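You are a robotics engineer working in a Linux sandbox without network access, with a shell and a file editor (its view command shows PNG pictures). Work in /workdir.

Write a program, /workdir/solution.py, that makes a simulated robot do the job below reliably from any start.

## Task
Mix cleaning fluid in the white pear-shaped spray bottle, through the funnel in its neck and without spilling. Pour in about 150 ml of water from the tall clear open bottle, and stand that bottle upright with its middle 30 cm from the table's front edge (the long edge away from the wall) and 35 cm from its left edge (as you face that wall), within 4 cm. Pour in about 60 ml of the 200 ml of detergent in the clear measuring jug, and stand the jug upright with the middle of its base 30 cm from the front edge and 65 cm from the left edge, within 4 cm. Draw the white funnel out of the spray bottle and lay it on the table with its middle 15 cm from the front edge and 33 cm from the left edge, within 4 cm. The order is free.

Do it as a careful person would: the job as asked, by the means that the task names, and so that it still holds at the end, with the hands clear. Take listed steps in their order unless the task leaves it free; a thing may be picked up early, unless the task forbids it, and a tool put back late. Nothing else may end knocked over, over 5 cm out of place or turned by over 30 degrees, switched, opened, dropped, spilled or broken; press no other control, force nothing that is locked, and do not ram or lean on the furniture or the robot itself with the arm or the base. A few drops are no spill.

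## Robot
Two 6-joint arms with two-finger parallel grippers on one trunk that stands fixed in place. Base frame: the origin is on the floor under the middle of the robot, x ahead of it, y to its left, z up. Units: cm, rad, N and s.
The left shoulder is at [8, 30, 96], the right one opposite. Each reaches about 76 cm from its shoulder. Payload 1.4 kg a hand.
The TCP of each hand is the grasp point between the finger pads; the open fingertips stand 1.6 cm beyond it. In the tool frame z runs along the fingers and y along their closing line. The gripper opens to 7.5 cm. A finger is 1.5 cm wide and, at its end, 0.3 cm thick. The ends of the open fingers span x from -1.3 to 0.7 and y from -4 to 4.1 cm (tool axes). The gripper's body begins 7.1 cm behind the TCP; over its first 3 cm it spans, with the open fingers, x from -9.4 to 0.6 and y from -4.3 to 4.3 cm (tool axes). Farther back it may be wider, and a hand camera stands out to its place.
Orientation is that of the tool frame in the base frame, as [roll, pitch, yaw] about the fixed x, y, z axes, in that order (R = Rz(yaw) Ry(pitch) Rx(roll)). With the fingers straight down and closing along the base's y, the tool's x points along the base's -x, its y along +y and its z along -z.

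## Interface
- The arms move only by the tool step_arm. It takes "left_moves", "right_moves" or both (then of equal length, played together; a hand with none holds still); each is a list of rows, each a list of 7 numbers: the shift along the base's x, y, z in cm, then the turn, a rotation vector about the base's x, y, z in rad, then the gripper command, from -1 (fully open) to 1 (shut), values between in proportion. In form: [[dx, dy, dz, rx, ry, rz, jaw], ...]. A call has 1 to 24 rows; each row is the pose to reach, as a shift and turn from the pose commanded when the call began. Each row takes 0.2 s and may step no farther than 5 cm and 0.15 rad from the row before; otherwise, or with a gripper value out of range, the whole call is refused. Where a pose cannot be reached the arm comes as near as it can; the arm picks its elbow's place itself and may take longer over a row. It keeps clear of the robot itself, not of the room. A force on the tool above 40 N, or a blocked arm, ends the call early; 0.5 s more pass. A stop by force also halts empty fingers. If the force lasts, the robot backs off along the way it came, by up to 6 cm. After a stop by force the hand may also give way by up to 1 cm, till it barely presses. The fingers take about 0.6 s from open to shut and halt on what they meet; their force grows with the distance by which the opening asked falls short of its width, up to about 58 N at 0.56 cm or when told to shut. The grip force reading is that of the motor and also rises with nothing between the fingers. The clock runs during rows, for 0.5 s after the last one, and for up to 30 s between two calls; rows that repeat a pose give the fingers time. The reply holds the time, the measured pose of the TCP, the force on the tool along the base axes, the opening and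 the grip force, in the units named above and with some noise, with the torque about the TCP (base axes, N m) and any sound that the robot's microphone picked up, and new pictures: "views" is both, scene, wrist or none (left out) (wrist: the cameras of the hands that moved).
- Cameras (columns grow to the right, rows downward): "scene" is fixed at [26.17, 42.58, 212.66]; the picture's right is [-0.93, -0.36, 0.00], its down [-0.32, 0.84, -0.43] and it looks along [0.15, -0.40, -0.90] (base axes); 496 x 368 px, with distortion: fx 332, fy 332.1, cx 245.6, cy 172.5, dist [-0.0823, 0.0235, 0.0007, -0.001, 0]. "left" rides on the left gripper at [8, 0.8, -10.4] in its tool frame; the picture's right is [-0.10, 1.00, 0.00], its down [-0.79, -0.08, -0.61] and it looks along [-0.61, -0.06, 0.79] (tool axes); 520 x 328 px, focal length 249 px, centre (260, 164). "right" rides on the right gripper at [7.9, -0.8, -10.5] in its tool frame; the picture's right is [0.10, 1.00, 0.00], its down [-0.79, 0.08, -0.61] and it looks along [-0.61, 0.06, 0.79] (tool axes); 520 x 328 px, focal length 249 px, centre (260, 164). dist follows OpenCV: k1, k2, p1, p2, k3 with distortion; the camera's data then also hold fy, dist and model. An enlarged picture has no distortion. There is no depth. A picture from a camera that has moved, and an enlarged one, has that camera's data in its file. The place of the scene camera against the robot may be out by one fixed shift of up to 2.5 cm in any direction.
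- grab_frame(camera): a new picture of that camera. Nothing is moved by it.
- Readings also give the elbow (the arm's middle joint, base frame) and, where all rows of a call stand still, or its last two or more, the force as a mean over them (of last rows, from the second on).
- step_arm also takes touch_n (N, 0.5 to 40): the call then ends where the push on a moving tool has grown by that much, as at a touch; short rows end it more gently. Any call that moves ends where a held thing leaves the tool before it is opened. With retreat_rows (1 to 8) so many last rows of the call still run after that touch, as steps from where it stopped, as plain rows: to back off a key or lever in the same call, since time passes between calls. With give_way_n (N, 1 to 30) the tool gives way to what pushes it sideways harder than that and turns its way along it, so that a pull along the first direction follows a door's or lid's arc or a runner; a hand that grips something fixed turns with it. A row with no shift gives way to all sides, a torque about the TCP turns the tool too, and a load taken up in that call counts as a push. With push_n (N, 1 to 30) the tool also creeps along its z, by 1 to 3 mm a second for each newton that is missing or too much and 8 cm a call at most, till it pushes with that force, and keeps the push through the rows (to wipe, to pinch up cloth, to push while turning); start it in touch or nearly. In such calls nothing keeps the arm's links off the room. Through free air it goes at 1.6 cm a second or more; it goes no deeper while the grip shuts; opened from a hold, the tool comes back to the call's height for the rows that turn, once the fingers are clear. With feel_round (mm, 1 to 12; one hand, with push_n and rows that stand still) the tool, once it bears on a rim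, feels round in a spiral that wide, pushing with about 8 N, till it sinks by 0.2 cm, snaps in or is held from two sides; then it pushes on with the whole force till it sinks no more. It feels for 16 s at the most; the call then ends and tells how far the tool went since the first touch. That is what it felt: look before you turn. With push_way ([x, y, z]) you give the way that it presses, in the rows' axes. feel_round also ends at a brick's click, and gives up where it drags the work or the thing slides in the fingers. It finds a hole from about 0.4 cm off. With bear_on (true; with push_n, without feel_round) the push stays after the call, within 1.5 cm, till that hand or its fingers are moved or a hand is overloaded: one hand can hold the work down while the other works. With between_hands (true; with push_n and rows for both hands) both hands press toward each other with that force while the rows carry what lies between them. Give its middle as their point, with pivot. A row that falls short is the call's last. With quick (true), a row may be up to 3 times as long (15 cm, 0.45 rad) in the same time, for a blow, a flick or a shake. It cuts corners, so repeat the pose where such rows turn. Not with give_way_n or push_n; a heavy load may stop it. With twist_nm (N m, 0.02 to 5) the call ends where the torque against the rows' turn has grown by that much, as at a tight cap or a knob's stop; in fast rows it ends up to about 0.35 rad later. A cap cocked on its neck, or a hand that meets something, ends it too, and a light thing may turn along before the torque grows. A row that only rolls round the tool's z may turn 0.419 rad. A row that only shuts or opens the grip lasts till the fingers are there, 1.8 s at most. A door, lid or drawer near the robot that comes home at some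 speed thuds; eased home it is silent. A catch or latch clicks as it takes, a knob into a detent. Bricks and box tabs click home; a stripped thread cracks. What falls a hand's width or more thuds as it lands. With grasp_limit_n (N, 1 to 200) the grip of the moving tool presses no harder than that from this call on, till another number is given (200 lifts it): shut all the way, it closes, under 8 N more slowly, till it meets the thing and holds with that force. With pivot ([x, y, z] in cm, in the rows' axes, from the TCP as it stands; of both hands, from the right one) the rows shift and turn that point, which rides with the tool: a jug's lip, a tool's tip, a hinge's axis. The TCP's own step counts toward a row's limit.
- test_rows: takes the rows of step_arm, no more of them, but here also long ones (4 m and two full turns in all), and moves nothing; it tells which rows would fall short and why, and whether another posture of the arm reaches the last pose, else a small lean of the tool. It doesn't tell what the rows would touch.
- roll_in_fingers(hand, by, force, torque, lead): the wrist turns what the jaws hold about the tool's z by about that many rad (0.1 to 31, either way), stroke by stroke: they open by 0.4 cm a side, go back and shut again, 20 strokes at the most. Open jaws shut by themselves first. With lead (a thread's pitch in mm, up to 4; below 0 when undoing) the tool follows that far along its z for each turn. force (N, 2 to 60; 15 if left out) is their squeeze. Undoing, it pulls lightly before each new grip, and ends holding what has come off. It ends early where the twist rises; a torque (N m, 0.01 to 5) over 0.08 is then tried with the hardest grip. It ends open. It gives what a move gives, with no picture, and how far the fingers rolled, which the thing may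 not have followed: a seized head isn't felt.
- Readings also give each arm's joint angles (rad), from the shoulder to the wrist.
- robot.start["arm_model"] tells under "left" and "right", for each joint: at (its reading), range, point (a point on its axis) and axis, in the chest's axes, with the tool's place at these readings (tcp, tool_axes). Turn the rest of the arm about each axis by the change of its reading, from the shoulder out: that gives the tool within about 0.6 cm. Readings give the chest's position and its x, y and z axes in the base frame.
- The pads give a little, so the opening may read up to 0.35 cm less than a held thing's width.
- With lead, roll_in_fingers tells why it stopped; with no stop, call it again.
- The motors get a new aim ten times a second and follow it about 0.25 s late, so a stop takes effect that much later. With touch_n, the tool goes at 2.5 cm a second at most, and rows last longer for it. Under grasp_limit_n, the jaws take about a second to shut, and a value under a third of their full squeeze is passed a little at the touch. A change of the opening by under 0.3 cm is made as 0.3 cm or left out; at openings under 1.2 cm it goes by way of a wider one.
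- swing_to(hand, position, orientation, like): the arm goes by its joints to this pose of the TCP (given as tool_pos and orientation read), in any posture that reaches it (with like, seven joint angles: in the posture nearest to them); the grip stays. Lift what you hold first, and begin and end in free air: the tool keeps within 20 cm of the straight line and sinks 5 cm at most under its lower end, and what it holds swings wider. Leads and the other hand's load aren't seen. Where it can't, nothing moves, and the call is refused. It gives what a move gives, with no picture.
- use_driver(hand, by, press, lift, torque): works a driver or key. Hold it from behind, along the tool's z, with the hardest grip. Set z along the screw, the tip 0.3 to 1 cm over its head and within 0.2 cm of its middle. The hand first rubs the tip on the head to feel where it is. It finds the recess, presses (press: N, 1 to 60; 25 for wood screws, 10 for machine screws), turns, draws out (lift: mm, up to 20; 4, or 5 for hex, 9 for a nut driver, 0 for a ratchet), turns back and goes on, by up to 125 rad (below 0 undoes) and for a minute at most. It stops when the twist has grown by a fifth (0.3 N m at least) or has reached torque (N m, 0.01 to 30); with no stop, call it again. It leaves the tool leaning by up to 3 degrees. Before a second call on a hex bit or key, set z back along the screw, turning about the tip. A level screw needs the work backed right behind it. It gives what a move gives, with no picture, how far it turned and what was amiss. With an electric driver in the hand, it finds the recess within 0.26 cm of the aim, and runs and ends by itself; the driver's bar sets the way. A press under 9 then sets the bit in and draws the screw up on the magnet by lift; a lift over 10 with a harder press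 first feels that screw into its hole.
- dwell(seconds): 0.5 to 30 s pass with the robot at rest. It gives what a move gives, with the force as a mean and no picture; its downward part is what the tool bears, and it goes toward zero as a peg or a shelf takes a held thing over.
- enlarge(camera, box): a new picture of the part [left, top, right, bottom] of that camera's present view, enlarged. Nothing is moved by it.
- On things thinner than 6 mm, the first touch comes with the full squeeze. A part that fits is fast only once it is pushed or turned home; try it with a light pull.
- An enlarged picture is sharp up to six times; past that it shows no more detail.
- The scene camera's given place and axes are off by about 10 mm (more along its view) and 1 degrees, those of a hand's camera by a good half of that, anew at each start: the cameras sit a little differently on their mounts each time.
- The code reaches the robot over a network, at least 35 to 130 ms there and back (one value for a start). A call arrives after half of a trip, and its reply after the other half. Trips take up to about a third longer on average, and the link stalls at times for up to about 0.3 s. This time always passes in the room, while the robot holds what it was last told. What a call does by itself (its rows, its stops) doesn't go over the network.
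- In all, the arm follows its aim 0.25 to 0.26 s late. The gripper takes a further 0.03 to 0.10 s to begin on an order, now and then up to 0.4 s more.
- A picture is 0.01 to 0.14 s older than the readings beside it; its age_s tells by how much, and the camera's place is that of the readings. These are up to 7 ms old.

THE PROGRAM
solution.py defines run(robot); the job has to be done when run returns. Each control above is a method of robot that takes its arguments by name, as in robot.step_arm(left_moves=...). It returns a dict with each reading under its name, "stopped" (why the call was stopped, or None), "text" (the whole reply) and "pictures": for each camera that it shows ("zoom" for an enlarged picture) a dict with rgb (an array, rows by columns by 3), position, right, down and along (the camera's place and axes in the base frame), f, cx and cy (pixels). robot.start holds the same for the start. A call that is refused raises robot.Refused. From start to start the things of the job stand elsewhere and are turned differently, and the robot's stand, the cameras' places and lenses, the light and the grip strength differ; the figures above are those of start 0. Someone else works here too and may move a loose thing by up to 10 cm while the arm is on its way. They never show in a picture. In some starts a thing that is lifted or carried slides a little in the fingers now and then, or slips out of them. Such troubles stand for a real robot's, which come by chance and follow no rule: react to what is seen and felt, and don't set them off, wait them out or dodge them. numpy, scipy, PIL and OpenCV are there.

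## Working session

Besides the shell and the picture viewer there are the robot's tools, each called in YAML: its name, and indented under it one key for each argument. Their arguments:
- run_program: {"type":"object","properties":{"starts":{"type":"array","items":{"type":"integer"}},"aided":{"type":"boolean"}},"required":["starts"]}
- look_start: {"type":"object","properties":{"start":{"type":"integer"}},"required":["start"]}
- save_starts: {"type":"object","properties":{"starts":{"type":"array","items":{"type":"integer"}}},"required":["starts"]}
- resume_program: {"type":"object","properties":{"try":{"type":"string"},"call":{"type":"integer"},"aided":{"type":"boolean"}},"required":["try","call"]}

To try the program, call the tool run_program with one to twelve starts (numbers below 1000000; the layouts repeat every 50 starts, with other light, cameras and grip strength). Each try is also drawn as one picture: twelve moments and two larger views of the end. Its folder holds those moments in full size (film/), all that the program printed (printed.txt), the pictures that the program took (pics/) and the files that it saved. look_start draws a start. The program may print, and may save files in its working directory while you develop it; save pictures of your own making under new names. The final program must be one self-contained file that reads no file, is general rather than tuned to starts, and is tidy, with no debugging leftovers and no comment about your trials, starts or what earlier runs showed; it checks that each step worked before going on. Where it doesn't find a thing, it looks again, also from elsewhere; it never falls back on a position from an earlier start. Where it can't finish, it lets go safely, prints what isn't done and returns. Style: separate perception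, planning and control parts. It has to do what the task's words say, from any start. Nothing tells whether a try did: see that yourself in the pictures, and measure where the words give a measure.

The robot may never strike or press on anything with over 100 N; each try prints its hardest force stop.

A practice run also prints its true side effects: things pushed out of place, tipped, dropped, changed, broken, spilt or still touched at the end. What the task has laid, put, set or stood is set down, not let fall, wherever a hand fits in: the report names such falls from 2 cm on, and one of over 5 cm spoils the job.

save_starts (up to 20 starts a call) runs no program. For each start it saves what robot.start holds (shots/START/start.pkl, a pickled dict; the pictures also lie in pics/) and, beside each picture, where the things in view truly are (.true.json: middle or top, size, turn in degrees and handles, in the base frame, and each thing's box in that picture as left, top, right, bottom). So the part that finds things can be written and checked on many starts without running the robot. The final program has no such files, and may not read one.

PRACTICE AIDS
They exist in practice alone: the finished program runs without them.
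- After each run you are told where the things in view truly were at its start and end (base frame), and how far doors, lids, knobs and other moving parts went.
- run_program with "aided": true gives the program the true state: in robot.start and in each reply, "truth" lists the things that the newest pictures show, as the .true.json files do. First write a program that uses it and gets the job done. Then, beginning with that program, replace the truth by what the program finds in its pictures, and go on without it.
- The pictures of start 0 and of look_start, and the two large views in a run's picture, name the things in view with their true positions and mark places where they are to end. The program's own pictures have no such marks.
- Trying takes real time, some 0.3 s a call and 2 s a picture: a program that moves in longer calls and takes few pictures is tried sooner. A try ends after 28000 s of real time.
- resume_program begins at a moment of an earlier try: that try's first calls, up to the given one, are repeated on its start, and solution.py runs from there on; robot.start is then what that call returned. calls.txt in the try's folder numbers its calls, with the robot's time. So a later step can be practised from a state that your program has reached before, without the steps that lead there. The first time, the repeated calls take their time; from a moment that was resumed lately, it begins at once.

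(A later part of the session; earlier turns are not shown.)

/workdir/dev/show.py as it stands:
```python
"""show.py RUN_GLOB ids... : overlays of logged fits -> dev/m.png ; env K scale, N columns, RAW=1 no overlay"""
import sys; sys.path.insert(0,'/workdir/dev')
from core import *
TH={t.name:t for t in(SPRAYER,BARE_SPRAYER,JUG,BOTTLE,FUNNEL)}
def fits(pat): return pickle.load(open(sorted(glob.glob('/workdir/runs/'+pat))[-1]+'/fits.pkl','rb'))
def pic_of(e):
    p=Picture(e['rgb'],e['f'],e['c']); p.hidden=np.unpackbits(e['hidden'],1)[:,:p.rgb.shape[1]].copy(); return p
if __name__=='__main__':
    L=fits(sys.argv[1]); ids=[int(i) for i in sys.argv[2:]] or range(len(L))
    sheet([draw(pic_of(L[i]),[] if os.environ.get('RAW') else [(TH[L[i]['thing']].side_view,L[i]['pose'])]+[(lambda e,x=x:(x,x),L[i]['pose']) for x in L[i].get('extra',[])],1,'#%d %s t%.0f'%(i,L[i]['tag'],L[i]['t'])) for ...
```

```bash
cd /workdir; cat dev/src/50_planning.py
```

```text
# ----------------------------------------------------------------------------------------------
# Planning: free space and routes
# ----------------------------------------------------------------------------------------------

TOO_RISKY = 20.0


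def tool_pose(position, azimuth, pitch):
    """The tool pointing toward the azimuth and down by the pitch, with its camera under it."""
    return make_pose(position) @ turn(z=azimuth) @ turn(y=np.pi / 2 + pitch)


def rest_pose(side):
    return tool_pose((29, 38 * SIDES[side], 113), 17 * DEG * SIDES[side], 20 * DEG)


def lookout_pose(side, table):
    """A pose from which the hand's camera overlooks the table."""
    position = np.array([24, 28 * SIDES[side], 112.0])
    azimuth = bearing(apply(table, (25, -50, 0)) - position)
    return tool_pose(position + 6 * heading(azimuth), np.clip(azimuth, -40 * DEG, 40 * DEG), 55 * DEG)


def clearance(balls, obstacles):
    """For each set of balls in a stack, the narrowest gap to the obstacles."""
    flat = balls.reshape(-1, 4)
    gaps = (cdist(flat[:, :3], obstacles[:, :3]) - obstacles[:, 3]).min(1, initial=99) - flat[:, 3]
    return gaps.reshape(balls.shape[:-1]).min(-1)


def shortfall(value, enough):
    return np.maximum(1 - value / enough, 0) ** 2


class Space:
    """The room that one arm has, with a given opening and maybe a thing in its fingers."""

    def __init__(self, world, arm, opening, thing=None, hold=None):
        self.arm = arm
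        self.obstacles = world.balls(arm, thing)
        self.clutter, self.blind_spots = world.clutter, world.blind_spots
        self.hand = hand_balls(opening)
        self.cargo, self.load = np.zeros((0, 4)), np.zeros(4)
        if thing and hold is not None:
            self.cargo = place_balls(inverse(hold), thing.balls)
            self.load = place_balls(inverse(hold), thing.usual_load[None])[0]

    def risk(self, poses):
        """For each pose of the tool: 0 where all is wide, more near things and where the arm is strained."""
        flat = poses.reshape(-1, 4, 4)
        joints, room = joints_for(self.arm.side, self.arm.to_reading(flat))
        risks = np.full(len(flat), np.inf)
        reachable = np.flatnonzero(room > 0.04)
        for first in range(0, len(reachable), 200):
            part = reachable[first:first + 200]
            links = arm_balls(self.arm.side, joints[part]) + np.r_[self.arm.bias[:2], 0, 0]
            own = np.concatenate([place_balls(flat[part], self.hand), links], 1)
            balls = np.concatenate([own, place_balls(flat[part], self.cargo)], 1)
            gap, height = clearance(balls, self.obstacles), (own[..., 2] - own[..., 3]).min(1) - TABLE_HEIGHT
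            strain = np.maximum(droop(self.arm.side, joints[part], self.load) - MOST_LEAD + 0.5, 0)
            risks[part] = (6 * shortfall(gap, 4) + 20 * shortfall(gap, 0.6) + 25 * shortfall(height, 2)
                           + 3 * shortfall(room[part], 0.3) + 3 * strain ** 2
                           + 2 * np.minimum(shortfall(clearance(balls, self.clutter), 2), 3))
        return risks.reshape(poses.shape[:-2])

    def blindness(self, poses):
        """For each pose of the tool, a cost if the camera has failed to see from about there."""
        eyes = (poses @ self.arm.camera.mount)[..., None, :3, 3]
        return 6.0 * (np.linalg.norm(eyes - self.blind_spots, axis=-1) < 6).sum(-1)

    def route(self, start, goal):
        """Poses by which straight moves lead from start to goal."""
        rng, count = np.random.default_rng(0), 250
        steps = np.clip(rng.uniform(-0.2, 1.2, (count, 1)), 0, 1) * difference(goal, start)
        vias = nudge(steps, start[:3, 3]) @ start
        scale = rng.uniform(0.2, 1, count)
        vias[:, :3, :3] = turn(z=rng.normal(0, 20 * DEG, count) * scale)[:, :3, :3] @ vias[:, :3, :3]
        vias[:, :3, 3] += rng.uniform((-24, -16, -3), (6, 16, 22), (count, 3)) * scale[:, None]
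        if not len(self.cargo):
            ends = joints_for(self.arm.side, self.arm.to_reading(np.array([start, goal])))[0]
            joints = np.linspace(*ends, 20) + rng.normal(0, 0.12, (20, 6))
            vias[:20] = self.arm.to_place(skeleton(self.arm.side, joints)[2])
        cargo = place_balls(vias, self.cargo)
        aloft = (cargo[..., 2] - cargo[..., 3]).min(1, initial=999) > TABLE_HEIGHT + LIFT - 0.5
        nodes = np.concatenate([[start, goal], vias[aloft & (self.risk(vias) < 2)][:60]])
        limit = max(TOO_RISKY, np.nan_to_num(self.risk(nodes[:2]), posinf=0).max() + 1)
        costs = 6 + cdist(nodes[:, :3, 3], nodes[:, :3, 3]) + 10 * cdist(*[nodes[:, :3, :3].reshape(-1, 9)] * 2)
        checked = set()
        while True:
            lengths, previous = dijkstra(costs, indices=0, return_predecessors=True)
            if not np.isfinite(lengths[1]):
                raise Trouble(f"there is no free way for the {self.arm.side} arm")
            path = [1]
            while path[0]:
                path.insert(0, previous[path[0]])
            legs = set(zip(path, path[1:])) - checked
            if not legs:
                return nodes[path[1:]]
            for a, b in legs:
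                risks = self.risk(between(nodes[a], nodes[b]))
                costs[a, b] = costs[b, a] = costs[a, b] + 4 * risks.sum() if risks.max() < limit else np.inf
                checked |= {(a, b), (b, a)}


# ----------------------------------------------------------------------------------------------
# Planning: grips, places and pours
# ----------------------------------------------------------------------------------------------

# way: poses of the tool in the thing's frame; it looks from the first two and shuts at the last.
# widths: between which openings the fingers halt if they have the thing.
Grip = namedtuple("Grip", "way opening force widths")
Choice = namedtuple("Choice", "cost arm grip place target")

# While a vessel tips, its lip stays this far short of the funnel's middle and this far over its rim.
POUR_WAYS = {BOTTLE: {"tilt": [0, 25, 45, 58, 72, 90], "short": [11, 6.5, 3, 1.5, 1, 1], "over": [6, 8, 9, 7, 4.5, 3.5]},
             JUG: {"tilt": [0, 25, 45, 60, 80], "short": [10.5, 6.5, 3.5, 1.6, 1.4], "over": [4, 5, 6.5, 5, 4]}}
WATCH_TILT = 45 * DEG


def side_grips(vessel):
    """Grips from which a roll of the wrist tips the vessel, to the left or to the right."""
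    for azimuth in (-np.pi / 2, np.pi / 2):
        if vessel is BOTTLE:
            way = [tool_pose(height * UP - back * heading(azimuth), azimuth, pitch * DEG)
                   for back, height, pitch in ((14.5, 13.5, 28), (6.5, 12.2, 11), (-0.6, 11.7, 11))]
            yield Grip(np.array(way), FULL_OPENING, 200, (5.0, 6.2))
        else:
            way = [tool_pose([-9.55, 0, height] - back * heading(azimuth), azimuth, pitch * DEG)
                   for back, height, pitch in ((10, 11, 28), (4.5, 8.7, 20), (0, 8.7, 20))]
            yield Grip(np.array(way), 3.2, 200, (0.6, 1.6))


def rim_grips(thing):
    """Grips that come down astride the rim, away from the jug's spout and handle or the funnel's tab."""
    if thing is JUG:
        angles, radius, force, widths = np.r_[45:150:10, -45:-150:-10], 5.85, 200, (0.15, 1.3)
        ways = [((9, 19.5, 33), (-0.3, 17.3, 33), (-0.3, 13.2, 35))]
    else:
        angles, radius, force, widths = np.r_[40:321:10], 4.5, 20, (0.08, 1.1)
        ways = [((8, 12.8, 24), (0, 12.2, 21), (0, 9.85, 27)), ((8, 12.4, 17), (0, 11.9, 14), (0, 9.7, 20))]
    for angle, quarter in lattice(angles, [-90, 90]) * DEG:
        for stops in ways:
            way = [tool_pose(radius * heading(angle) - back * heading(angle + quarter) + height * UP,
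                             angle + quarter, pitch * DEG) for back, height, pitch in stops]
            yield Grip(np.array(way), 3.0, force, widths)


def stem_grips():
    """Grips for a funnel that stands on its mouth."""
    for azimuth in np.arange(0, 360, 15) * DEG:
        way = [tool_pose(height * UP - back * heading(azimuth), azimuth, 35 * DEG)
               for back, height in ((10, 12), (4, 9), (0, 7.8))]
        yield Grip(inverse(FUNNEL_UPTURNED) @ np.array(way), 4.0, 20, (0.5, 1.8))


def handling_costs(world, arm, thing, grip, places, stops=3):
    """The risk of taking the thing from each of these places, or (by two stops of the way) of leaving it there."""
    hold = grip.way[-1]
    space, ways = Space(world, arm, grip.opening, thing), places[:, None] @ grip.way[-stops:]
    empty = space.risk(ways).max(1) + space.blindness(ways[:, :2]).max(1) * (stops > 2)
    laden = np.full(len(places), np.inf)
    open_to = empty < TOO_RISKY
    lifted = shift(z=np.array([0, LIFT])) @ places[open_to, None] @ hold
    laden[open_to] = Space(world, arm, np.mean(grip.widths), thing, hold).risk(lifted).max(1)
    slant = wrap(bearing((places @ hold)[:, :3, 2]) - bearing(places[:, :3, 3] - shoulder_of(arm.side)))
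    return np.maximum(empty, laden) + 0.5 * slant ** 2


def plan_put(world, arm, thing, grip, goal):
    """The cheapest pose in which to leave the thing at the goal, and its cost."""
    offsets = np.r_[[[0, 0, 0]], 1.5 * heading(np.arange(0, 360, 60) * DEG)]
    resting = np.eye(4)[None]
    if thing is FUNNEL:     # on its side, with the tab where it keeps the funnel from rolling, or on its mouth
        resting = np.r_[FUNNEL_LYING @ turn(z=np.array([-46, 46]) * DEG), [FUNNEL_UPTURNED]]
        resting = make_pose(-apply(resting, FUNNEL_MIDDLE) * [1, 1, 0]) @ resting
    offset, yaw, rest = lattice(range(len(offsets)), range(0, 360, 10), range(len(resting))).T
    places = standing(np.c_[goal[:2] + offsets[offset, :2], yaw * DEG]) @ resting[rest]
    costs = handling_costs(world, arm, thing, grip, places, 2) + 1.0 * (offset > 0)
    return places[costs.argmin()], costs.min()


def pour_poses(sprayer, vessel, stance, tilts):
    """Poses of the vessel as it tips over the funnel.

    The stance is the direction it tips to, and a bank about its own axis, which saves reach.
    """
    way, (direction, bank) = POUR_WAYS[vessel], stance
    short, over = (np.interp(np.divide(tilts, DEG), way["tilt"], way[key]) for key in ("short", "over"))
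    lip = make_pose(sprayer[:3, 3] + SPRAYER_TOP * UP) @ turn(z=direction) @ shift(-short, 0, over)
    return lip @ turn(y=tilts) @ make_pose(-vessel.lip) @ turn(z=bank)


def gauge_pose(upright, volume):
    """The hand leans the bottle till its camera, which looks up at the water's surface, sees the table mirrored there."""
    return upright @ turn(y=-np.interp(volume, [120, 270], [15, 0]) * DEG)


def plan_gauges(world, arm, upright, volume):
    """Poses in which to try to read the bottle's level, best with nothing behind the bottle."""
    yaws = span(40, 10) * DEG
    turned = nudge(np.c_[np.zeros((len(yaws), 5)), yaws], upright[:3, 3]) @ upright
    space = Space(world, arm, arm.opening, BOTTLE, arm.hold)
    risks = space.risk(np.array([turned, gauge_pose(turned, volume - 70)])).max(0)
    on_the_way = (yaws * yaws[:, None] >= 0) & (np.abs(yaws) <= np.abs(yaws[:, None]))
    behind = place_balls(standing(np.c_[turned[:, :2, 3], bearing(turned[:, :3, 2])]),
                         lattice(np.arange(10, 50, 5.0), [0], [8], [0]))
    costs = (np.where(on_the_way, risks, 0).max(1) + 2 * yaws ** 2
             + 3 * np.minimum(shortfall(clearance(behind, space.obstacles), 7), 1))
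    poses = turned[best_apart(-np.minimum(costs, 1e3 + yaws ** 2), yaws[:, None], 2, 15 * DEG)]
    poses = poses[:1 + (space.risk(between(*poses)).max() < TOO_RISKY / 2)]
    return [*gauge_pose(poses, volume), gauge_pose(poses[0], volume - 70), gauge_pose(poses[0], volume + 70)]


def pour_tilts(vessel, kept):
    return np.linspace(0, vessel.tilt_keeping(kept) + 5 * DEG, 10)


def plan_pour(world, arm, vessel, grip, kept):
    """The cheapest stance in which to tip the vessel till it keeps this much, and its cost."""
    stances = lattice(np.arange(0, 360, 8), span(24, 6)) * DEG
    poses = pour_poses(world.places[SPRAYER], vessel, stances.T[..., None], pour_tilts(vessel, kept)) @ grip.way[-1]
    costs = 0.5 * (1 + SIDES[arm.side] * np.sin(stances[:, 0]) + np.cos(stances[:, 0]) ** 2)
    costs += (2 if vessel.round else 20) * stances[:, 1] ** 2
    if vessel is BOTTLE:    # it has to be gauged, and the wrist is not to hide it from the other hand
        poses = np.concatenate([poses, gauge_pose(poses[:, :1], kept)], 1)
        costs += 2.5 * np.maximum(SIDES[arm.side] * bearing(poses[:, 0, :3, 2]) + 15 * DEG, 0)
    risks = Space(world, arm, np.mean(grip.widths), vessel, grip.way[-1]).risk(poses)
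    costs += risks.max(1) + 0.3 * risks.mean(1)
    return stances[costs.argmin()], costs.min()


def pouring_grips(world, vessel, kept, goal):
    """The arms and grips with which the vessel can be poured from (if kept is given) and stood at its goal."""
    for arm in world.arms:
        for grip in side_grips(vessel):
            cost = plan_put(world, arm, vessel, grip, goal)[1]
            if kept is not None:
                cost += plan_pour(world, arm, vessel, grip, kept)[1]
            if cost < TOO_RISKY:
                yield arm, grip, cost


def cheapest(choices, what):
    best = min(choices, key=lambda choice: choice.cost, default=None)
    if best is None or not best.cost < 2 * TOO_RISKY:
        raise Trouble(f"no arm has room to {what}")
    return best


def pick_choices(world, vessel, grips):
    """Ways to take the vessel, as it stands, with one of the pouring grips."""
    places = world.places[vessel] @ turn(z=np.arange(0, 360 if vessel.round else 1, 5) * DEG)
    for arm, grip, later in grips:
        costs = handling_costs(world, arm, vessel, grip, places)
        if costs.min() < TOO_RISKY:
            yield Choice(costs.min() + later, arm, grip, places[costs.argmin()], None)


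def turn_choices(world, grips):
    """Ways to take the jug by its rim and stand it where its handle is within reach, or nearer to that."""
    place, yaws = world.places[JUG], np.arange(0, 360, 12) * DEG
    spots = lattice(world.table[0, 3] + np.arange(12, 27, 3.5), place[1, 3] + span(12, 4))
    targets = standing(np.c_[np.repeat(spots, len(yaws), 0), np.tile(yaws, len(spots))])
    later = np.full((len(spots), len(yaws)), np.inf)
    for arm, grip, cost in grips:
        costs = handling_costs(world, arm, JUG, grip, targets).reshape(later.shape)
        later = np.minimum(later, cost + ndimage.maximum_filter1d(costs, 3, mode="wrap"))
    apart = np.abs(wrap(yaws[:, None] - yaws))
    later = (later[:, None] + 4 * (apart > 0.01) + 2 * apart).min(2).ravel()
    later += 0.05 * np.linalg.norm(targets[:, :3, 3] - place[:3, 3], axis=1)
    for grip in rim_grips(JUG):
        for arm in world.arms:
            first = handling_costs(world, arm, JUG, grip, place[None])[0]
            if first < TOO_RISKY:
                costs = 3 + first + later + handling_costs(world, arm, JUG, grip, targets, 2)
                yield Choice(costs.min(), arm, grip, place, targets[costs.argmin()])


def plan_vessel(world, vessel, kept, goal):
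    """How to take the vessel. Where the choice has a target, it is only to be stood there for a better grip."""
    grips = list(pouring_grips(world, vessel, kept, goal))
    choices = list(pick_choices(world, vessel, grips))
    easy = min((cost for _, _, cost in grips), default=0) + 3
    if vessel is JUG and grips and not any(choice.cost < easy for choice in choices):
        choices += turn_choices(world, grips)
    return cheapest(choices, f"handle the {vessel.name}")


def draw_poses(seated, arm, lean):
    """Poses of the funnel on its way up through the neck. Leaning it toward the arm saves reach."""
    axis = np.cross(UP, unit((shoulder_of(arm.side) - seated[:3, 3]) * [1, 1, 0]))
    rises, shares = np.array([1.2, 2.5, 4.0, 6.0]), np.array([0.2, 0.5, 0.8, 1.0])
    leaning = nudge(np.c_[np.zeros((4, 3)), lean * shares[:, None] * axis], apply(seated, (16.5 - FUNNEL_SEAT) * UP))
    return leaning @ shift(z=rises) @ seated


def draw_choices(world, goal):
    """Ways to take the funnel and draw it out, such that it can be laid at its goal."""
    seated = world.places[SPRAYER] @ shift(z=FUNNEL_SEAT)
    leans = np.array([0, 8, 16, 24]) * DEG
    for arm in world.arms:
        space = Space(world, arm, 3.0, SPRAYER)
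        draws = np.array([draw_poses(seated, arm, lean) for lean in leans])
        for grip in rim_grips(FUNNEL):
            way = seated @ grip.way
            costs = (space.risk(way).max() + space.blindness(way[:2]).max() + 8 * (way[-1, 2, 2] + 0.5)
                     + space.risk(draws @ grip.way[-1]).max(1) + 3 * leans)
            if costs.min() < TOO_RISKY:
                cost = costs.min() + plan_put(world, arm, FUNNEL, grip, goal)[1]
                yield Choice(cost, arm, grip, seated, leans[costs.argmin()])


def pick_up_choices(world, goal):
    """Ways to take the funnel from the table, such that it can be laid at its goal."""
    place = world.places[FUNNEL]
    for arm in world.arms:
        for grip in [*rim_grips(FUNNEL), *stem_grips()]:
            cost = handling_costs(world, arm, FUNNEL, grip, place[None])[0]
            if cost < TOO_RISKY:
                yield Choice(cost + plan_put(world, arm, FUNNEL, grip, goal)[1], arm, grip, place, None)


def plan_watch(world, watcher, arm, stance, volume, kept):
    """A pose from which the free hand's camera sees the spray bottle and the liquid in the vessel over it."""
    vessel, sprayer = arm.held, world.places[SPRAYER]
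    way = pour_poses(sprayer, vessel, stance, np.r_[WATCH_TILT, pour_tilts(vessel, kept)[::3]])
    swept = [arm.balls(pose @ arm.hold) for pose in way]
    space = Space(world, watcher, FULL_OPENING)
    space.obstacles = np.concatenate([space.obstacles, *swept, *place_balls(way, vessel.balls)]) + [0, 0, 0, 2]
    surface = apply(way[0], vessel.filled(volume, way[0, 2, :3])[-2000::100])
    marks = surface if vessel is JUG else apply(way[0], lattice([-2, 2], [-2, 2], [0, 3, 20, 23]))
    sights = [(marks, 10, [vessel]), (apply(way[0], vessel.balls[:, :3]), 10, [vessel]),
              (apply(sprayer, lattice([-3, 3], [-3, 3], np.linspace(0, SPRAYER_TOP, 6))), 8, [vessel, SPRAYER])]
    target = (apply(way[0], vessel.middle) + apply(sprayer, SPRAYER.middle)) / 2
    eyes = lattice(np.arange(14, 48, 5.0), target[1] + SIDES[watcher.side] * np.arange(0, 50, 5.0), [104, 109, 114, 119])
    rays = unit(target - eyes)
    rolls, leads = lattice(span(90, 30), [16, 22, 30]).T * DEG
    aimed = tool_pose(eyes, bearing(rays), -np.arcsin(rays[:, 2]))[:, None]
    poses = aimed @ turn(z=rolls) @ turn(y=leads) @ make_pose(-watcher.camera.mount[:3, 3])
    costs = space.risk(poses) + space.blindness(poses)
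    costs += ((4 if vessel is JUG else 1.5) * (rays @ heading(stance[0])) ** 2
              + 0.005 * (eyes[:, 2] - surface[0, 2]) ** 2
              + 0.004 * (np.linalg.norm(target - eyes, axis=1) - 36) ** 2)[:, None]
    for points, weight, but in sights:
        blockers = np.r_[swept[0], world.balls(arm, watcher, *but)] + [0, 0, 0, 0.6]
        seen = watcher.camera.covers(apply(inverse(poses), points)) & in_sight(eyes, points, blockers)[:, None]
        costs += weight * (1 - seen.mean(2))
    if not np.isfinite(costs.min()):
        raise Trouble(f"the {watcher.side} hand has no place to watch from")
    return poses.reshape(-1, 4, 4)[costs.argmin()]


def in_sight(eyes, points, balls):
    """For each eye and each point: whether no ball lies between them."""
    rays, centres = points - eyes[:, None], balls[:, :3] - eyes[:, None]
    along = np.clip(rays @ np.swapaxes(centres, 1, 2) / dot(rays, rays)[..., None], 0, 1)
    return (np.linalg.norm(along[..., None] * rays[:, :, None] - centres[:, None], axis=-1) > balls[:, 3]).all(2)
```

```bash
cd /workdir; cat runs/029_start28/debug.txt | cut -c1-260 | head -50
```

```text
  3.2 calibrate left q0.98 [-0.1  0.1  0.3] [-0.  -0.6  0.1]
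  7.7 calibrate right q0.97 [ 0.7 -0.1 -0.4] [-0.   0.2 -0.2]
  7.7   scene: S q0.88 [ 21.14 -48.81] yaw 90 
  7.7   scene: J q0.80 [ 13.1 -75.3] yaw 5 
  7.7   scene: W q0.50 [ 19.57 -32.47] yaw 0 
  7.7 plan handle the water bottle left cost 2.5 [ 54.6  13.5 103.7] az-19 pitch10
 14.4 sight left W #0 q0.56/0.56/-0.07 surprise 4.15 bias [ 1.4  2.  -0.9] [3.4 7.3 0.9]
 18.3 sight left W #1 q0.78/0.78/0.33 surprise 1.90 bias [ 2.5  1.5 -2.4] [3.9 9.1 0.7]
 21.3 sight left W #2 q0.84/0.84/0.79 surprise 0.52 bias [ 2.5  1.4 -2.9] [3.5 8.4 0.7]
 24.3 sight left W #3 q0.84/0.84/0.84 surprise 0.33 bias [ 2.4  1.3 -3.3] [3.  7.5 0.7]
 30.3 shut left W 5.63 [ 54.7  13.6 103.7] az-19 pitch11 off [ 0. -0. -0.] [ 0.2 -0.2  0.1]
 33.7   text: ['stopped in row 11 (left hand): the arm was blocked; the commanded pose is now the measured one']
 33.7 STAY lead [ 0.5 -0.2  6.7] [ -4.2 -10.8  -0.2] joints [0.37, 0.002, 0.0, 2.108, -0.391, 1.588, 0.005] cmd [-0.37 -0.04  2.07 -0.52  0.01 -0.  ] [0.7, 0.2, -1.7] [0.01, 0.02, 0.03] trim [ 0. -0.  0.] [ 0. -0. -0.]
 34.5 TROUBLE the left arm stopped: stopped in row 11 (left hand): the arm was blocked; the commanded pose is now the measured one
 36.7   text: ['stopped in row 5 (left hand): the arm was blocked; the commanded pose is now the measured one']
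 36.7 STAY lead [ 0.5 -0.1  6.7] [ -3.9 -10.9   0.1] joints [0.37, 0.003, 0.0, 2.105, -0.384, 1.583, 0.007] cmd [-0.37 -0.04  2.07 -0.51  0.01 -0.  ] [-0.7, 1.3, -2.1] [0.01, -0.05, -0.03] trim [0. 0. 0.] [0. 0. 0.]
 37.5 TROUBLE the left arm stopped: stopped in row 5 (left hand): the arm was blocked; the commanded pose is now the measured one
 42.8   text: ['stopped in row 5 (left hand): the arm was blocked; the commanded pose is now the measured one']
 42.8 STAY lead [0.6 0.1 4.5] [-2.  -8.4 -0. ] joints [0.283, 0.405, 0.0, 1.656, -0.382, 1.323, -0.033] cmd [-0.28  0.39  1.64 -0.5  -0.25  0.04] [-0.9, 0.4, -0.8] [0.01, 0.05, -0.04] trim [0. 0. 0.] [0. 0. 0.]
 43.7 TROUBLE the left arm stopped: stopped in row 5 (left hand): the arm was blocked; the commanded pose is now the measured one
 50.5   text: ['stopped in row 5 (left hand): the arm was blocked; the commanded pose is now the measured one']
 50.5 STAY lead [0.7 0.1 4.9] [ -0.3 -10.4   0.1] joints [-0.017, -0.452, 0.0, 2.478, -0.321, 1.536, 0.038] cmd [ 0.02 -0.47  2.46 -0.47 -0.04 -0.05] [0.0, 0.4, -1.3] [0.04, 0.0, 0.0] trim [0. 0. 0.] [0. 0. 0.]
 51.4 TROUBLE the left arm stopped: stopped in row 5 (left hand): the arm was blocked; the commanded pose is now the measured one
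 57.0   text: ['stopped in row 5 (left hand): the arm was blocked; the commanded pose is now the measured one']
 57.0 STAY lead [ 0.6 -0.3  4.8] [-3.4 -9.2 -0.1] joints [0.382, -0.323, 0.0, 2.414, -0.405, 1.597, 0.007] cmd [-0.39 -0.34  2.39 -0.54  0.03 -0.  ] [0.4, 0.6, -0.5] [-0.02, 0.01, -0.02] trim [0. 0. 0.] [0. 0. 0.]
 57.9 TROUBLE the left arm stopped: stopped in row 5 (left hand): the arm was blocked; the commanded pose is now the measured one
 63.5   text: ['stopped in row 5 (left hand): the arm was blocked; the commanded pose is now the measured one']
 63.5 STAY lead [ 0.5 -0.2  4.5] [-5.2 -7.   0.1] joints [0.688, -0.058, 0.0, 2.201, -0.464, 1.555, -0.042] cmd [-0.69 -0.08  2.18 -0.58 -0.02  0.05] [-0.5, 0.9, -1.5] [0.03, 0.11, -0.04] trim [0. 0. 0.] [0. 0. 0.]
 64.3 TROUBLE the left arm stopped: stopped in row 5 (left hand): the arm was blocked; the commanded pose is now the measured one
 70.4   text: ['stopped in row 5 (left hand): the arm was blocked; the commanded pose is now the measured one']
 70.4 STAY lead [ 0.3 -0.5  4.1] [-5.8 -4.7  0.1] joints [0.929, 0.377, 0.0, 1.688, -0.398, 1.796, -0.03] cmd [-0.93  0.36  1.67 -0.49  0.23  0.03] [-2.3, 1.9, -0.3] [0.1, 0.12, -0.02] trim [0. 0. 0.] [0. 0. 0.]
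 71.3 TROUBLE the left arm stopped: stopped in row 5 (left hand): the arm was blocked; the commanded pose is now the measured one
 71.3 TROUBLE there is no room to put the water bottle down
 80.2   text: ['stopped in row 18 (left hand): the arm was blocked; the commanded pose is now the measured one']
 80.2 STAY lead [1.1 0.1 6.4] [ -0.4 -12.1   0.1] joints [-0.01, -0.052, 0.0, 2.131, -0.339, 1.545, 0.038] cmd [ 0.01 -0.07  2.09 -0.49 -0.03 -0.05] [0.1, -0.3, -1.8] [0.01, -0.11, 0.04] trim [0. 0. 0.] [0. 0. 0.]
 81.1 TROUBLE the left arm stopped: stopped in row 18 (left hand): the arm was blocked; the commanded pose is now the measured one
 84.7   text: ['stopped in row 12 (left hand): the arm was blocked; the commanded pose is now the measured one']
 84.7 STAY lead [ 0.9 -0.5  6.4] [ -2.9 -11.6  -0.3] joints [0.272, 0.037, 0.0, 2.053, -0.36, 1.489, 0.002] cmd [-0.28  0.02  2.01 -0.51 -0.08  0.  ] [0.3, -0.2, -1.7] [-0.01, -0.08, -0.03] trim [0. 0. 0.] [0. 0. 0.]
 85.5 TROUBLE the left arm stopped: stopped in row 12 (left hand): the arm was blocked; the commanded pose is now the measured one
 85.5 TROUBLE there is no room to put the water bottle down
 97.5   text: ['stopped in row 5 (left hand): the arm was blocked; the commanded pose is now the measured one']
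 97.5 STAY lead [0.4 0.3 4.6] [-5.8 -4.8  0.7] joints [0.941, 0.82, 0.0, 0.997, -0.131, 2.311, 0.087] cmd [-0.93  0.79  0.97 -0.21  0.75 -0.08] [-1.1, 0.3, 0.0] [0.0, 0.2, -0.11] trim [0. 0. 0.] [0. 0. 0.]
 98.4 TROUBLE the left arm stopped: stopped in row 5 (left hand): the arm was blocked; the commanded pose is now the measured one
 98.4 TROUBLE there is no room to put the water bottle down
108.4   text: ['stopped in row 5 (left hand): the arm was blocked; the commanded pose is now the measured one']
108.4 STAY lead [ 0.6 -0.1  4.8] [-3.2 -8.9 -0. ] joints [0.372, 0.003, 0.0, 2.147, -0.464, 1.585, 0.005] cmd [-0.37 -0.02  2.13 -0.59  0.01 -0.  ] [0.4, -0.1, -0.6] [0.04, 0.0, -0.03] trim [0. 0. 0.] [0. 0. 0.]
109.2 TROUBLE the left arm stopped: stopped in row 5 (left hand): the arm was blocked; the commanded pose is now the measured one
118.0 let go left [ 64.9  10.9 103.6] az-29 pitch11 miss [-0.2 -0.1  0.2] [-0.1 -0.1  0.1] trim [0. 0. 0.] [0. 0. 0.] [92.0, 114.9]
119.2    sprang [0. 0. 0.] [0. 0. 0.]
125.0 plan handle the water bottle left cost 2.3 [ 65.   10.9 103.7] az-35 pitch11
```

```bash
cd /workdir; cut -c1-200 runs/029_start29/debug.txt | sed -n 6,30p; echo ....; grep -n "draw the funnel" -A16 runs/029_start33/debug.txt | cut -c1-200; cat dev/t_crease.py; cat dev/sh.py
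```

```text
  7.9 plan handle the water bottle left cost 2.2 [ 52.4  18.1 103.7] az-14 pitch11
 14.5 sight left W #0 q0.76/0.76/0.60 surprise 0.76 bias [-0.1 -0.2  0.3] [-1.4  1.4 -0.1]
 18.2 sight left W #1 q0.85/0.85/0.50 surprise 0.72 bias [-0.  -0.7  0. ] [-2.2  0.7 -0.2]
 21.9 sight left W #2 q0.83/0.83/0.84 surprise 0.23 bias [-0.1 -0.9 -0. ] [-2.3  0.2 -0.3]
 27.8 shut left W 5.58 [ 52.6  18.1 103.9] az-14 pitch10 off [-0.   0.2  0.2] [ 0.4 -0.   0.2]
 30.6   lead 4.2 [ 0.6 -0.2  4.2] [-1.5 -6.6  0. ] friction 1.0
 30.6 drop 0.4 foot believed 94.3 true [94.1, 117.2] #3
 34.2   TRUESLIDE W [ 5.7 -0.5 -0. ] 5.58 5.5 tilt 1.2/4 err [ 0.8 -0.7  5.8]
 34.2 stance [-112.  -24.] eye [ 19. -14. 119.]
 41.5   text: ['stopped in row 6 (left hand): the held thing left the tool; the commanded pose is now the measured one']
 41.5 STAY lead [-0.2 -0.5  6.3] [ 24.9 -12.4   2.2] joints [0.237, 0.18, 0.0, 1.541, 0.148, 1.117, -0.497] cmd [-0.37  0.21  1.24  0.47 -0.14  0.91] [0.4, 1.0, -0.6] [0.02, 0.02, -0.04] trim [ 0. -0.
 42.4 TROUBLE the left arm stopped: stopped in row 6 (left hand): the held thing left the tool; the commanded pose is now the measured one
 44.4   move left [ 55.8  12.4 109.3] az-45 pitch12 miss [1.2 0.6 5.1] [  0.4 -10.7   1.1] load [3.27]
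 52.1   move left [ 52.7  19.1 107.4] az-9 pitch10 miss [1.1 0.2 7.4] [ -2.3 -13.2   0.8] load [3.27]
 54.1   lead 6.3 [-0.4 -0.3 -6.3] [ 1.7 10.6 -0.7] friction 1.0
 54.1   move left [ 52.7  19.1 105.4] az-9 pitch10 miss [1.  0.1 9.5] [ -3.2 -16.4   0.7] load [3.27]
 54.1 TROUBLE something holds the left hand back
 56.4   move left [ 60.1  14.4 107.4] az-19 pitch11 miss [0.3 0.3 7.3] [ -2.2 -11.9   0.8] load [3.27]
 58.5   lead 7.0 [-0.  -0.3 -7. ] [ 2.1 10.2 -0.7] friction 1.7
 58.5   move left [ 60.1  14.4 105.4] az-19 pitch11 miss [0.5 0.2 9.4] [ -3.2 -14.7   0.6] load [3.27]
 58.5 TROUBLE something holds the left hand back
 62.7   TRUESLIDE W [ 0.  -0.3  2.7] 3.7 3.7 tilt 15.0/14 err [ 0.7  1.6 10.5]
 62.7   move left [ 42.1  34.8 107.4] az10 pitch9 miss [ 1.2 -0.9  7.4] [ -1.2 -14.9  -1.7] load [3.27]
 64.8   move left [ 42.1  34.8 105.4] az10 pitch9 miss [ 1.  -0.7  9.4] [ -0.9 -18.2  -1.5] load [3.27]
 64.8 TROUBLE something holds the left hand back
....
70:290.1 plan draw the funnel left cost 0.8 [ 44.6  -0.8 114.4] az-62 pitch26
71-295.6 sight left S #40 q0.62/0.62/0.16 surprise 1.88 bias [-1.6 -1.1  1.6] [-1.6 -1.1  0.5]
72-300.3 sight left S #41 q0.44/0.44/0.45 surprise 1.17 bias [-2.2 -0.2  1.5] [-2.  -0.2  0.6]
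73-304.3 sight left S #42 q0.54/0.54/0.43 surprise 1.00 bias [-2.  -1.1  1.5] [-1.9 -1.1  0.5]
74-308.4 sight left S #43 q0.44/0.44/0.48 surprise 0.92 bias [-2.2 -0.5  1.5] [-1.9 -0.   0.5]
75-315.7 shut left F 0.28 [ 44.9  -0.8 114.7] az-61 pitch26 off [ 0.  -0.3  0.2] [-0.7 -0.3  0.3]
76-315.7 held F #44 q0.65/0.65/0.49 HOLD [ 0.1  0.3 -0.1] [ 0.7 -1.7  0.6] tilt 1.8/0 err [-0.9  0.9  0. ]
77-319.2 held F #45 q0.74/0.74/0.68  tilt 9.5/7 err [-0.5  1.  -0. ]
78-326.6 held F #46 q0.64/0.64/0.13 HOLD [-0.3 -0.3  0.2] [-3.8 -0.5 -0.2] tilt 67.6/69 err [-0.8  0.5  0. ]
79-326.6   scene: B q0.93 [ 20.98 -48.44] yaw 77 MOVED [ 1. -1. -0.] [0. 0. 0.] #47
80-331.5 let go left [ 44.6  18.2 101.7] az-24 pitch7 miss [ 0.4 -0.2  1.3] [-0.2 -2.6 -0.5] trim [ 0.  -0.1 -0.5] [ 0.3  0.4 -0.2] [86.2, 103.6]
81-332.7    sprang [ 0.   0.  -0.5] [0.  0.9 0.3]
82-337.4   weak scene fit F [45.06 10.69] q0.90 #48
83-337.4   scene: F q0.90 [ 18.07 -33.55] yaw 40 MOVED [ 0.8 -0.4  0. ] [ -8.3 -55.5 -41.5] #49
84-337.4   weak scene fit F [45.1 10.7] q0.90 #50
import sys; sys.path.insert(0,'/workdir/dev')
from show import *
S=np.array([1,1,.4]+[1.3*DEG]*3); ims=[]
for run,i,j in (('028_start20',48,47),('028_start20',50,47),('028_start20',47,47),('028_start20',52,52),('028_start22',69,69),('028_start23',45,45)):
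    L=fits(run); p=pic_of(L[i]); T0=L[j]['pose']; c=apply(inverse(T0),[0,0,13.])
    v,q=fit(p,SPRAYER.side_view,lambda s:T0@nudge(s,c),S*2,30000); T=T0@nudge(v,c); ims.append(draw(p,[(SPRAYER.side_view,T)],1,'%.2f'%q))
    for name,o,sp in (('old',SPRAYER.outline,S),('new',SPRAYER.side_view,S),('wide',SPRAYER.side_view,S*[1,1,1.5,1.7,1.7,1])):
        rng=np.random.default_rng(1); e=[]
        for k in range(8):
            T1=T@nudge(rng.normal(0,1,6)*[.7,.7,.5,2*DEG,2*DEG,DEG],c); v,q=fit(p,o,lambda s:T1@nudge(s,c),sp); e.append(np.linalg.norm(apply(inverse(T1@nudge(v,c)),[0,0,13.])-apply(inverse(T),[0,0,13.])))
        print(run,i,name,np.round(e,1),'%.2f'%q)
sheet(ims,3)
import sys; sys.path.insert(0,'/workdir/dev')
from show import *
ims=[]
for a in sys.argv[1:]:
    pat,ids=a.split(':'); L=fits(pat); ids=[int(i) for i in ids.split(',')]
    ims+=[draw(pic_of(L[i]),[] if os.environ.get('RAW') else [(TH[L[i]['thing']].side_view,L[i]['pose'])]+[(lambda e,x=x:(x,x),L[i]['pose']) for x in L[i].get('extra',[])],1,'%s #%d'%(pat,i)) for i in ids]
sheet(ims,int(os.environ.get('N',3)),k=float(os.environ.get('K',1)))
```

```bash
cd /workdir; cat dev/src/36_handcam.py dev/src/55_dose.py; grep -h "watch W" runs/02[89]_start*/debug.txt | sed 's/.*q\([0-9.]*\)\/\([0-9.]*\)\/\([-0-9.]*\) in tool/\2 \3/' | wc -l; grep -h -B2 "TROUBLE the water bottle slid" runs/02[89]_start*/debug.txt | cut -c1-170
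```

```text
# ----------------------------------------------------------------------------------------------
# Perception: the hand cameras
# ----------------------------------------------------------------------------------------------


def reading_pose(reply, side):
    pose = make_pose(reply[side + "_tool_pos"])
    pose[:3, :3] = Rotation.from_euler("xyz", reply[side + "_orientation"]).as_matrix()
    return pose


class HandCamera:
    """The camera on a hand. The fingers that it sees tell where it really sits."""

    def __init__(self, link, side):
        self.link, self.side = link, side
        self.data = link.start["pictures"][side]
        self.mount = inverse(reading_pose(link.start, side)) @ camera_pose(self.data)
        self.latest = None

    def _take(self, box=None):
        if box is None:
            return as_picture(self.link.call("grab_frame", camera=self.side)["pictures"][self.side])
        return as_picture(self.link.call("enlarge", camera=self.side, box=box)["pictures"]["zoom"])

    def calibrate(self):
        """Fits the mount to the open fingers, seen against something light; tells whether that worked."""
        given = self.mount
        values, quality = fit(self._take(), finger_outline(self.side),
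                              lambda step: inverse(nudge(step, given[:3, 3]) @ given), [0.6] * 3 + [0.4 * DEG] * 3)
        if quality > 0.6:
            self.mount = nudge(values, given[:3, 3]) @ given
        return quality > 0.6

    def _mask(self, picture, opening):
        for corners in gripper_blocks(opening):
            picture.hide(apply(inverse(self.mount), corners), int(4 * picture.focal / self.data["f"]))
        return picture

    def covers(self, points):
        """Which points, given in the tool's frame, would be in view past the open fingers."""
        picture = self._mask(as_picture(self.data), FULL_OPENING)
        return picture.shows(picture.project(apply(inverse(self.mount), points)))

    def look(self, opening, box=None):
        """A picture, or an enlarged part of one, with the gripper left out."""
        self.latest = self._mask(self._take(box), opening)
        return self.latest

    def close_up(self, opening, balls):
        """An enlarged picture of balls given in the camera's frame."""
        size = np.array(self.data["rgb"].shape[1::-1])
        reaches = 1.3 * balls[:, 3:] + 0.8
        corners = np.r_[balls[:, :2] - reaches, balls[:, :2] + reaches]
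        pixels = [self.data["cx"], self.data["cy"]] + self.data["f"] * corners / np.tile(balls[:, 2:3], (2, 1))
        part = size * min(1.0, (np.ptp(pixels, axis=0) / size).max())
        corner = np.clip((pixels.min(0) + pixels.max(0) - part) / 2, 0, size - part)
        return self.look(opening, [int(value) for value in np.r_[corner, corner + part]])
class Dose:
    """How much is to be poured from a vessel, and how far to tip it for the next part of that.

    A small dose is poured in dips: so briefly that only a share of what stands over the lip runs out.
    """

    def __init__(self, vessel, name, amount):
        self.vessel, self.name, self.amount = vessel, name, amount
        self.in_dips = amount < 100
        self.share = 0.36 if self.in_dips else 1.0
        self.volume = vessel.usual_fill     # what the vessel holds now
        self.fill = None                    # what it was first seen to hold
        self.lag = 0.0                      # how much farther it has to be tipped than its shape says
        self.flowed = False
        self.last_pour = None               # the tilt of a pour that is not yet measured, and the volume before it

    @property
    def poured(self):
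        return 0.0 if self.fill is None else self.fill - self.volume

    @property
    def kept(self):
        """What is to stay in the vessel."""
        return self.volume + self.poured - self.amount

    @property
    def done(self):
        return self.poured > 0.94 * self.amount

    @property
    def brink(self):
        """The tilt at which it begins to run."""
        return self._tilt_for(self.volume, 0) + self.lag

    @property
    def next_tilt(self):
        missing = self.amount - self.poured
        part = missing * (0.4 if not self.flowed else 0.65 if missing > 0.25 * self.amount else 0.9)
        return self._tilt_for(self.volume, min(part, 18 if self.in_dips else 70)) + self.lag

    def _tilt_for(self, volume, part):
        """The tilt at which, by the vessel's shape, a pour takes this part from this volume."""
        return self.vessel.tilt_keeping(volume - part / self.share)

    def left_at(self, tilt):
        """What is reckoned to be left after a pour at this tilt."""
        return self.volume - self.share * max(self.volume - self.vessel.capacity(max(tilt - self.lag, 0)), 0)

    def begin(self):
        """Forgets what was learnt with another grip or stance."""
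        self.lag, self.flowed, self.last_pour = -1 * DEG, False, None

    def note_pour(self, tilt):
        self.last_pour, self.volume = (tilt, self.volume), self.left_at(tilt)

    def note_level(self, volume):
        """Takes a measured volume, and learns from it how the last pour went."""
        if self.last_pour:
            tilt, before = self.last_pour
            lag, ran = tilt - self._tilt_for(before, max(before - volume, 0)), before - volume > 0.05 * self.amount
            if abs(lag) > 7 * DEG or volume > before + 0.25 * self.amount:
                raise Trouble(f"the level in the {self.vessel.name} does not go with how far it was tipped")
            self.lag, self.flowed = lag if ran else max(lag, self.lag), self.flowed or ran
        self.volume, self.last_pour = volume, None
        if self.fill is None:
            self.fill = volume
184
 52.6 watch W #8 q0.59/0.54/0.34 in tool [-0.8  0.6  1.6] [-0.2  0.4  1. ] tilt 43.8/45 err [-0.1  1.3 -1.1]
 52.6 HOLD [ 0.  -1.7 -0.4] [0. 0. 0.] tilt 43.8/45 err [ 1.6  1.3 -1. ]
 52.6 TROUBLE the water bottle slid in the fingers
--
 77.6 watch W #10 q0.58/0.59/0.62 in tool [-1.1  0.8 -0.7] [ 0.2 -0.6 -0.7] tilt 46.4/46 err [0.2 0.3 0.3]
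 77.6 HOLD [-0.  -0.5 -1.2] [0. 0. 0.] tilt 46.4/46 err [0.7 1.  1.2]
 77.6 TROUBLE the water bottle slid in the fingers
--
170.3 watch W #23 q0.58/0.60/0.62 in tool [-1.   0.8 -0.7] [ 0.1 -0.9 -0.5] tilt 46.4/45 err [0.3 0.9 0.3]
170.3 HOLD [-0.  -0.5 -1.1] [0. 0. 0.] tilt 46.4/45 err [0.8 1.6 1.1]
170.3 TROUBLE the water bottle slid in the fingers
--
339.7 let go left [ 47.9  30.5 109.1] az5 pitch10 miss [-0.  -0.   0.3] [-0.  -0.8 -0.1] trim [ 0. -0.  0.] [-0. -0. -0.] [91.9, 115.1]
340.9    sprang [-0. -0.  0.] [ 0.  0. -0.]
343.1 TROUBLE the water bottle slid in the fingers
--
549.5 let go left [ 45.8  30.5 104. ] az0 pitch11 miss [-0.3 -0.  -0.3] [0.  1.2 0.1] trim [0. 0. 0.] [ 0. -0. -0.] [92.0, 115.0]
550.7    sprang [ 0.1 -0.   0.2] [ 0.  -0.5 -0. ]
553.0 TROUBLE the water bottle slid in the fingers
--
577.1 let go left [ 45.8  30.4 109.7] az0 pitch8 miss [0.  0.  0.7] [-0.2 -1.8  0.2] trim [0. 0. 0.] [ 0. -0. -0.] [92.0, 115.0]
578.3    sprang [-0.1 -0.1 -0.4] [ 0.1  1.2 -0.1]
580.5 TROUBLE the water bottle slid in the fingers
--
 53.0 watch W #8 q0.72/0.68/0.74 in tool [-1.   0.8 -0.4] [ 0.1 -0.3 -0.5] tilt 44.3/44 err [0.4 0.5 0.2]
 53.0 HOLD [ 0.  -0.3 -1. ] [0. 0. 0.] tilt 44.3/44 err [1.  0.9 1. ]
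 53.0 TROUBLE the water bottle slid in the fingers
--
115.5 watch W #18 q0.73/0.77/0.07 in tool [ 1.3  0.4 -0.8] [ 0.  -1.5 -0.1] tilt 44.0/44 err [ 0.9 -0.5  0.3]
115.5 HOLD [0.  1.  1.1] [0. 0. 0.] tilt 44.0/44 err [ 0.   0.6 -0.3]
115.5 TROUBLE the water bottle slid in the fingers
```

```bash
cd /workdir; cat dev/show.py | head -60; cat dev/x_jug.py; cat dev/src/20_shapes.py | sed -n 1,75p; nproc
```

```text
"""show.py RUN_GLOB ids... : overlays of logged fits -> dev/m.png ; env K scale, N columns, RAW=1 no overlay"""
import sys; sys.path.insert(0,'/workdir/dev')
from core import *
TH={t.name:t for t in(SPRAYER,BARE_SPRAYER,JUG,BOTTLE,FUNNEL)}
def fits(pat): return pickle.load(open(sorted(glob.glob('/workdir/runs/'+pat))[-1]+'/fits.pkl','rb'))
def pic_of(e):
    p=Picture(e['rgb'],e['f'],e['c']); p.hidden=np.unpackbits(e['hidden'],1)[:,:p.rgb.shape[1]].copy(); return p
if __name__=='__main__':
    L=fits(sys.argv[1]); ids=[int(i) for i in sys.argv[2:]] or range(len(L))
    sheet([draw(pic_of(L[i]),[] if os.environ.get('RAW') else [(TH[L[i]['thing']].side_view,L[i]['pose'])]+[(lambda e,x=x:(x,x),L[i]['pose']) for x in L[i].get('extra',[])],1,'#%d %s t%.0f'%(i,L[i]['tag'],L[i]['t'])) for i in ids],int(os.environ.get('N',3)),k=float(os.environ.get('K',1)))

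TRIES = 1
@_hook(Job, "due")
def _(old, self): return [t for t in old(self) if t is JUG]
@_hook(Job, "free_hands")
def _(old, self): raise SystemExit
@_hook(globals(), "run")
def _(old, robot):
    with suppress(SystemExit): old(robot)
# ----------------------------------------------------------------------------------------------
# Models: outlines of the things
#
# An outline is a function from the eye's place to the points and tangents of the edges seen from
# there, all in the thing's own frame: the origin lies under its axis and z points up.
# ----------------------------------------------------------------------------------------------

SPACING = 0.35


def curve(points, spacing=SPACING):
    """An edge that is seen from everywhere."""
    points = resample(points, spacing)
    tangents = unit(np.gradient(points, axis=0))
    return lambda eye: (points, tangents)


def ring(radius, height):
    return curve(radius * heading(np.linspace(0, 2 * np.pi, 90)) + height * UP)


def revolved(profile):
    """The silhouette of a solid of revolution, whose profile lists (radius, height) from below."""
    fine = ndimage.gaussian_filter1d(resample(profile, 0.01), 8, axis=0, mode="nearest")[30:-30]
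    radius, height = fine.T
    inward, outward = unit(np.gradient(fine, axis=0)).T

    def outline(eye):
        cosine = (radius + inward * (eye[2] - height) / np.maximum(outward, 1e-6)) / np.hypot(*eye[:2])
        seen = np.abs(cosine) < 1
        angle = np.arccos(np.clip(cosine, -1, 1))
        steps = np.hypot(0.01, radius * np.gradient(angle)) * seen
        picks = np.unique(np.searchsorted(np.cumsum(steps), np.arange(SPACING / 2, steps.sum(), SPACING)))
        radial = heading(bearing(eye) + np.r_[angle[picks], -angle[picks]])
        picks = np.r_[picks, picks]
        points = radius[picks, None] * radial + height[picks, None] * UP
        return points, unit(np.cross(outward[picks, None] * radial - inward[picks, None] * UP, eye - points))

    return outline


def solid(profile, *details):
    """An opaque solid of revolution, and as much of the details as it does not hide."""
    whole = joined(revolved(profile), *details)
    radius, height = np.transpose(profile)

    def outline(eye):
        points, tangents = whole(eye)
        probes = points + np.arange(1.0, 22.0)[:, None, None] * unit(eye - points)
        walls = np.interp(probes[..., 2], height, radius, left=0, right=0)
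        clear = (np.hypot(probes[..., 0], probes[..., 1]) > walls - 0.1).all(0)
        return points[clear], tangents[clear]

    return outline


def bent_bar(path, thickness, width):
    """The silhouette of an oval bar along a path of (x, z) points; its width lies along y."""
    path = ndimage.gaussian_filter1d(resample(path, SPACING), 1, axis=0, mode="nearest")
    middle = np.insert(path, 1, 0, axis=1)
    along = unit(np.gradient(middle, axis=0))
    wide = np.array([0, width / 2, 0])
    thick = np.cross(along, [0, thickness / 2, 0])

    def outline(eye):
        side = unit(np.cross(along, eye - middle))
        share = unit(np.stack([(side * thick).sum(1), side @ wide], -1))
        reach = share[:, :1] * thick + share[:, 1:] * wide
        return np.r_[middle + reach, middle - reach], np.r_[along, along]

    return outline


def joined(*outlines):
    return lambda eye: tuple(map(np.concatenate, zip(*(outline(eye) for outline in outlines))))
2
```

```bash
cd /workdir; N=2 K=1.6 python dev/sh.py 029_start33:40,41,42,44
```

```text
(no output)
```

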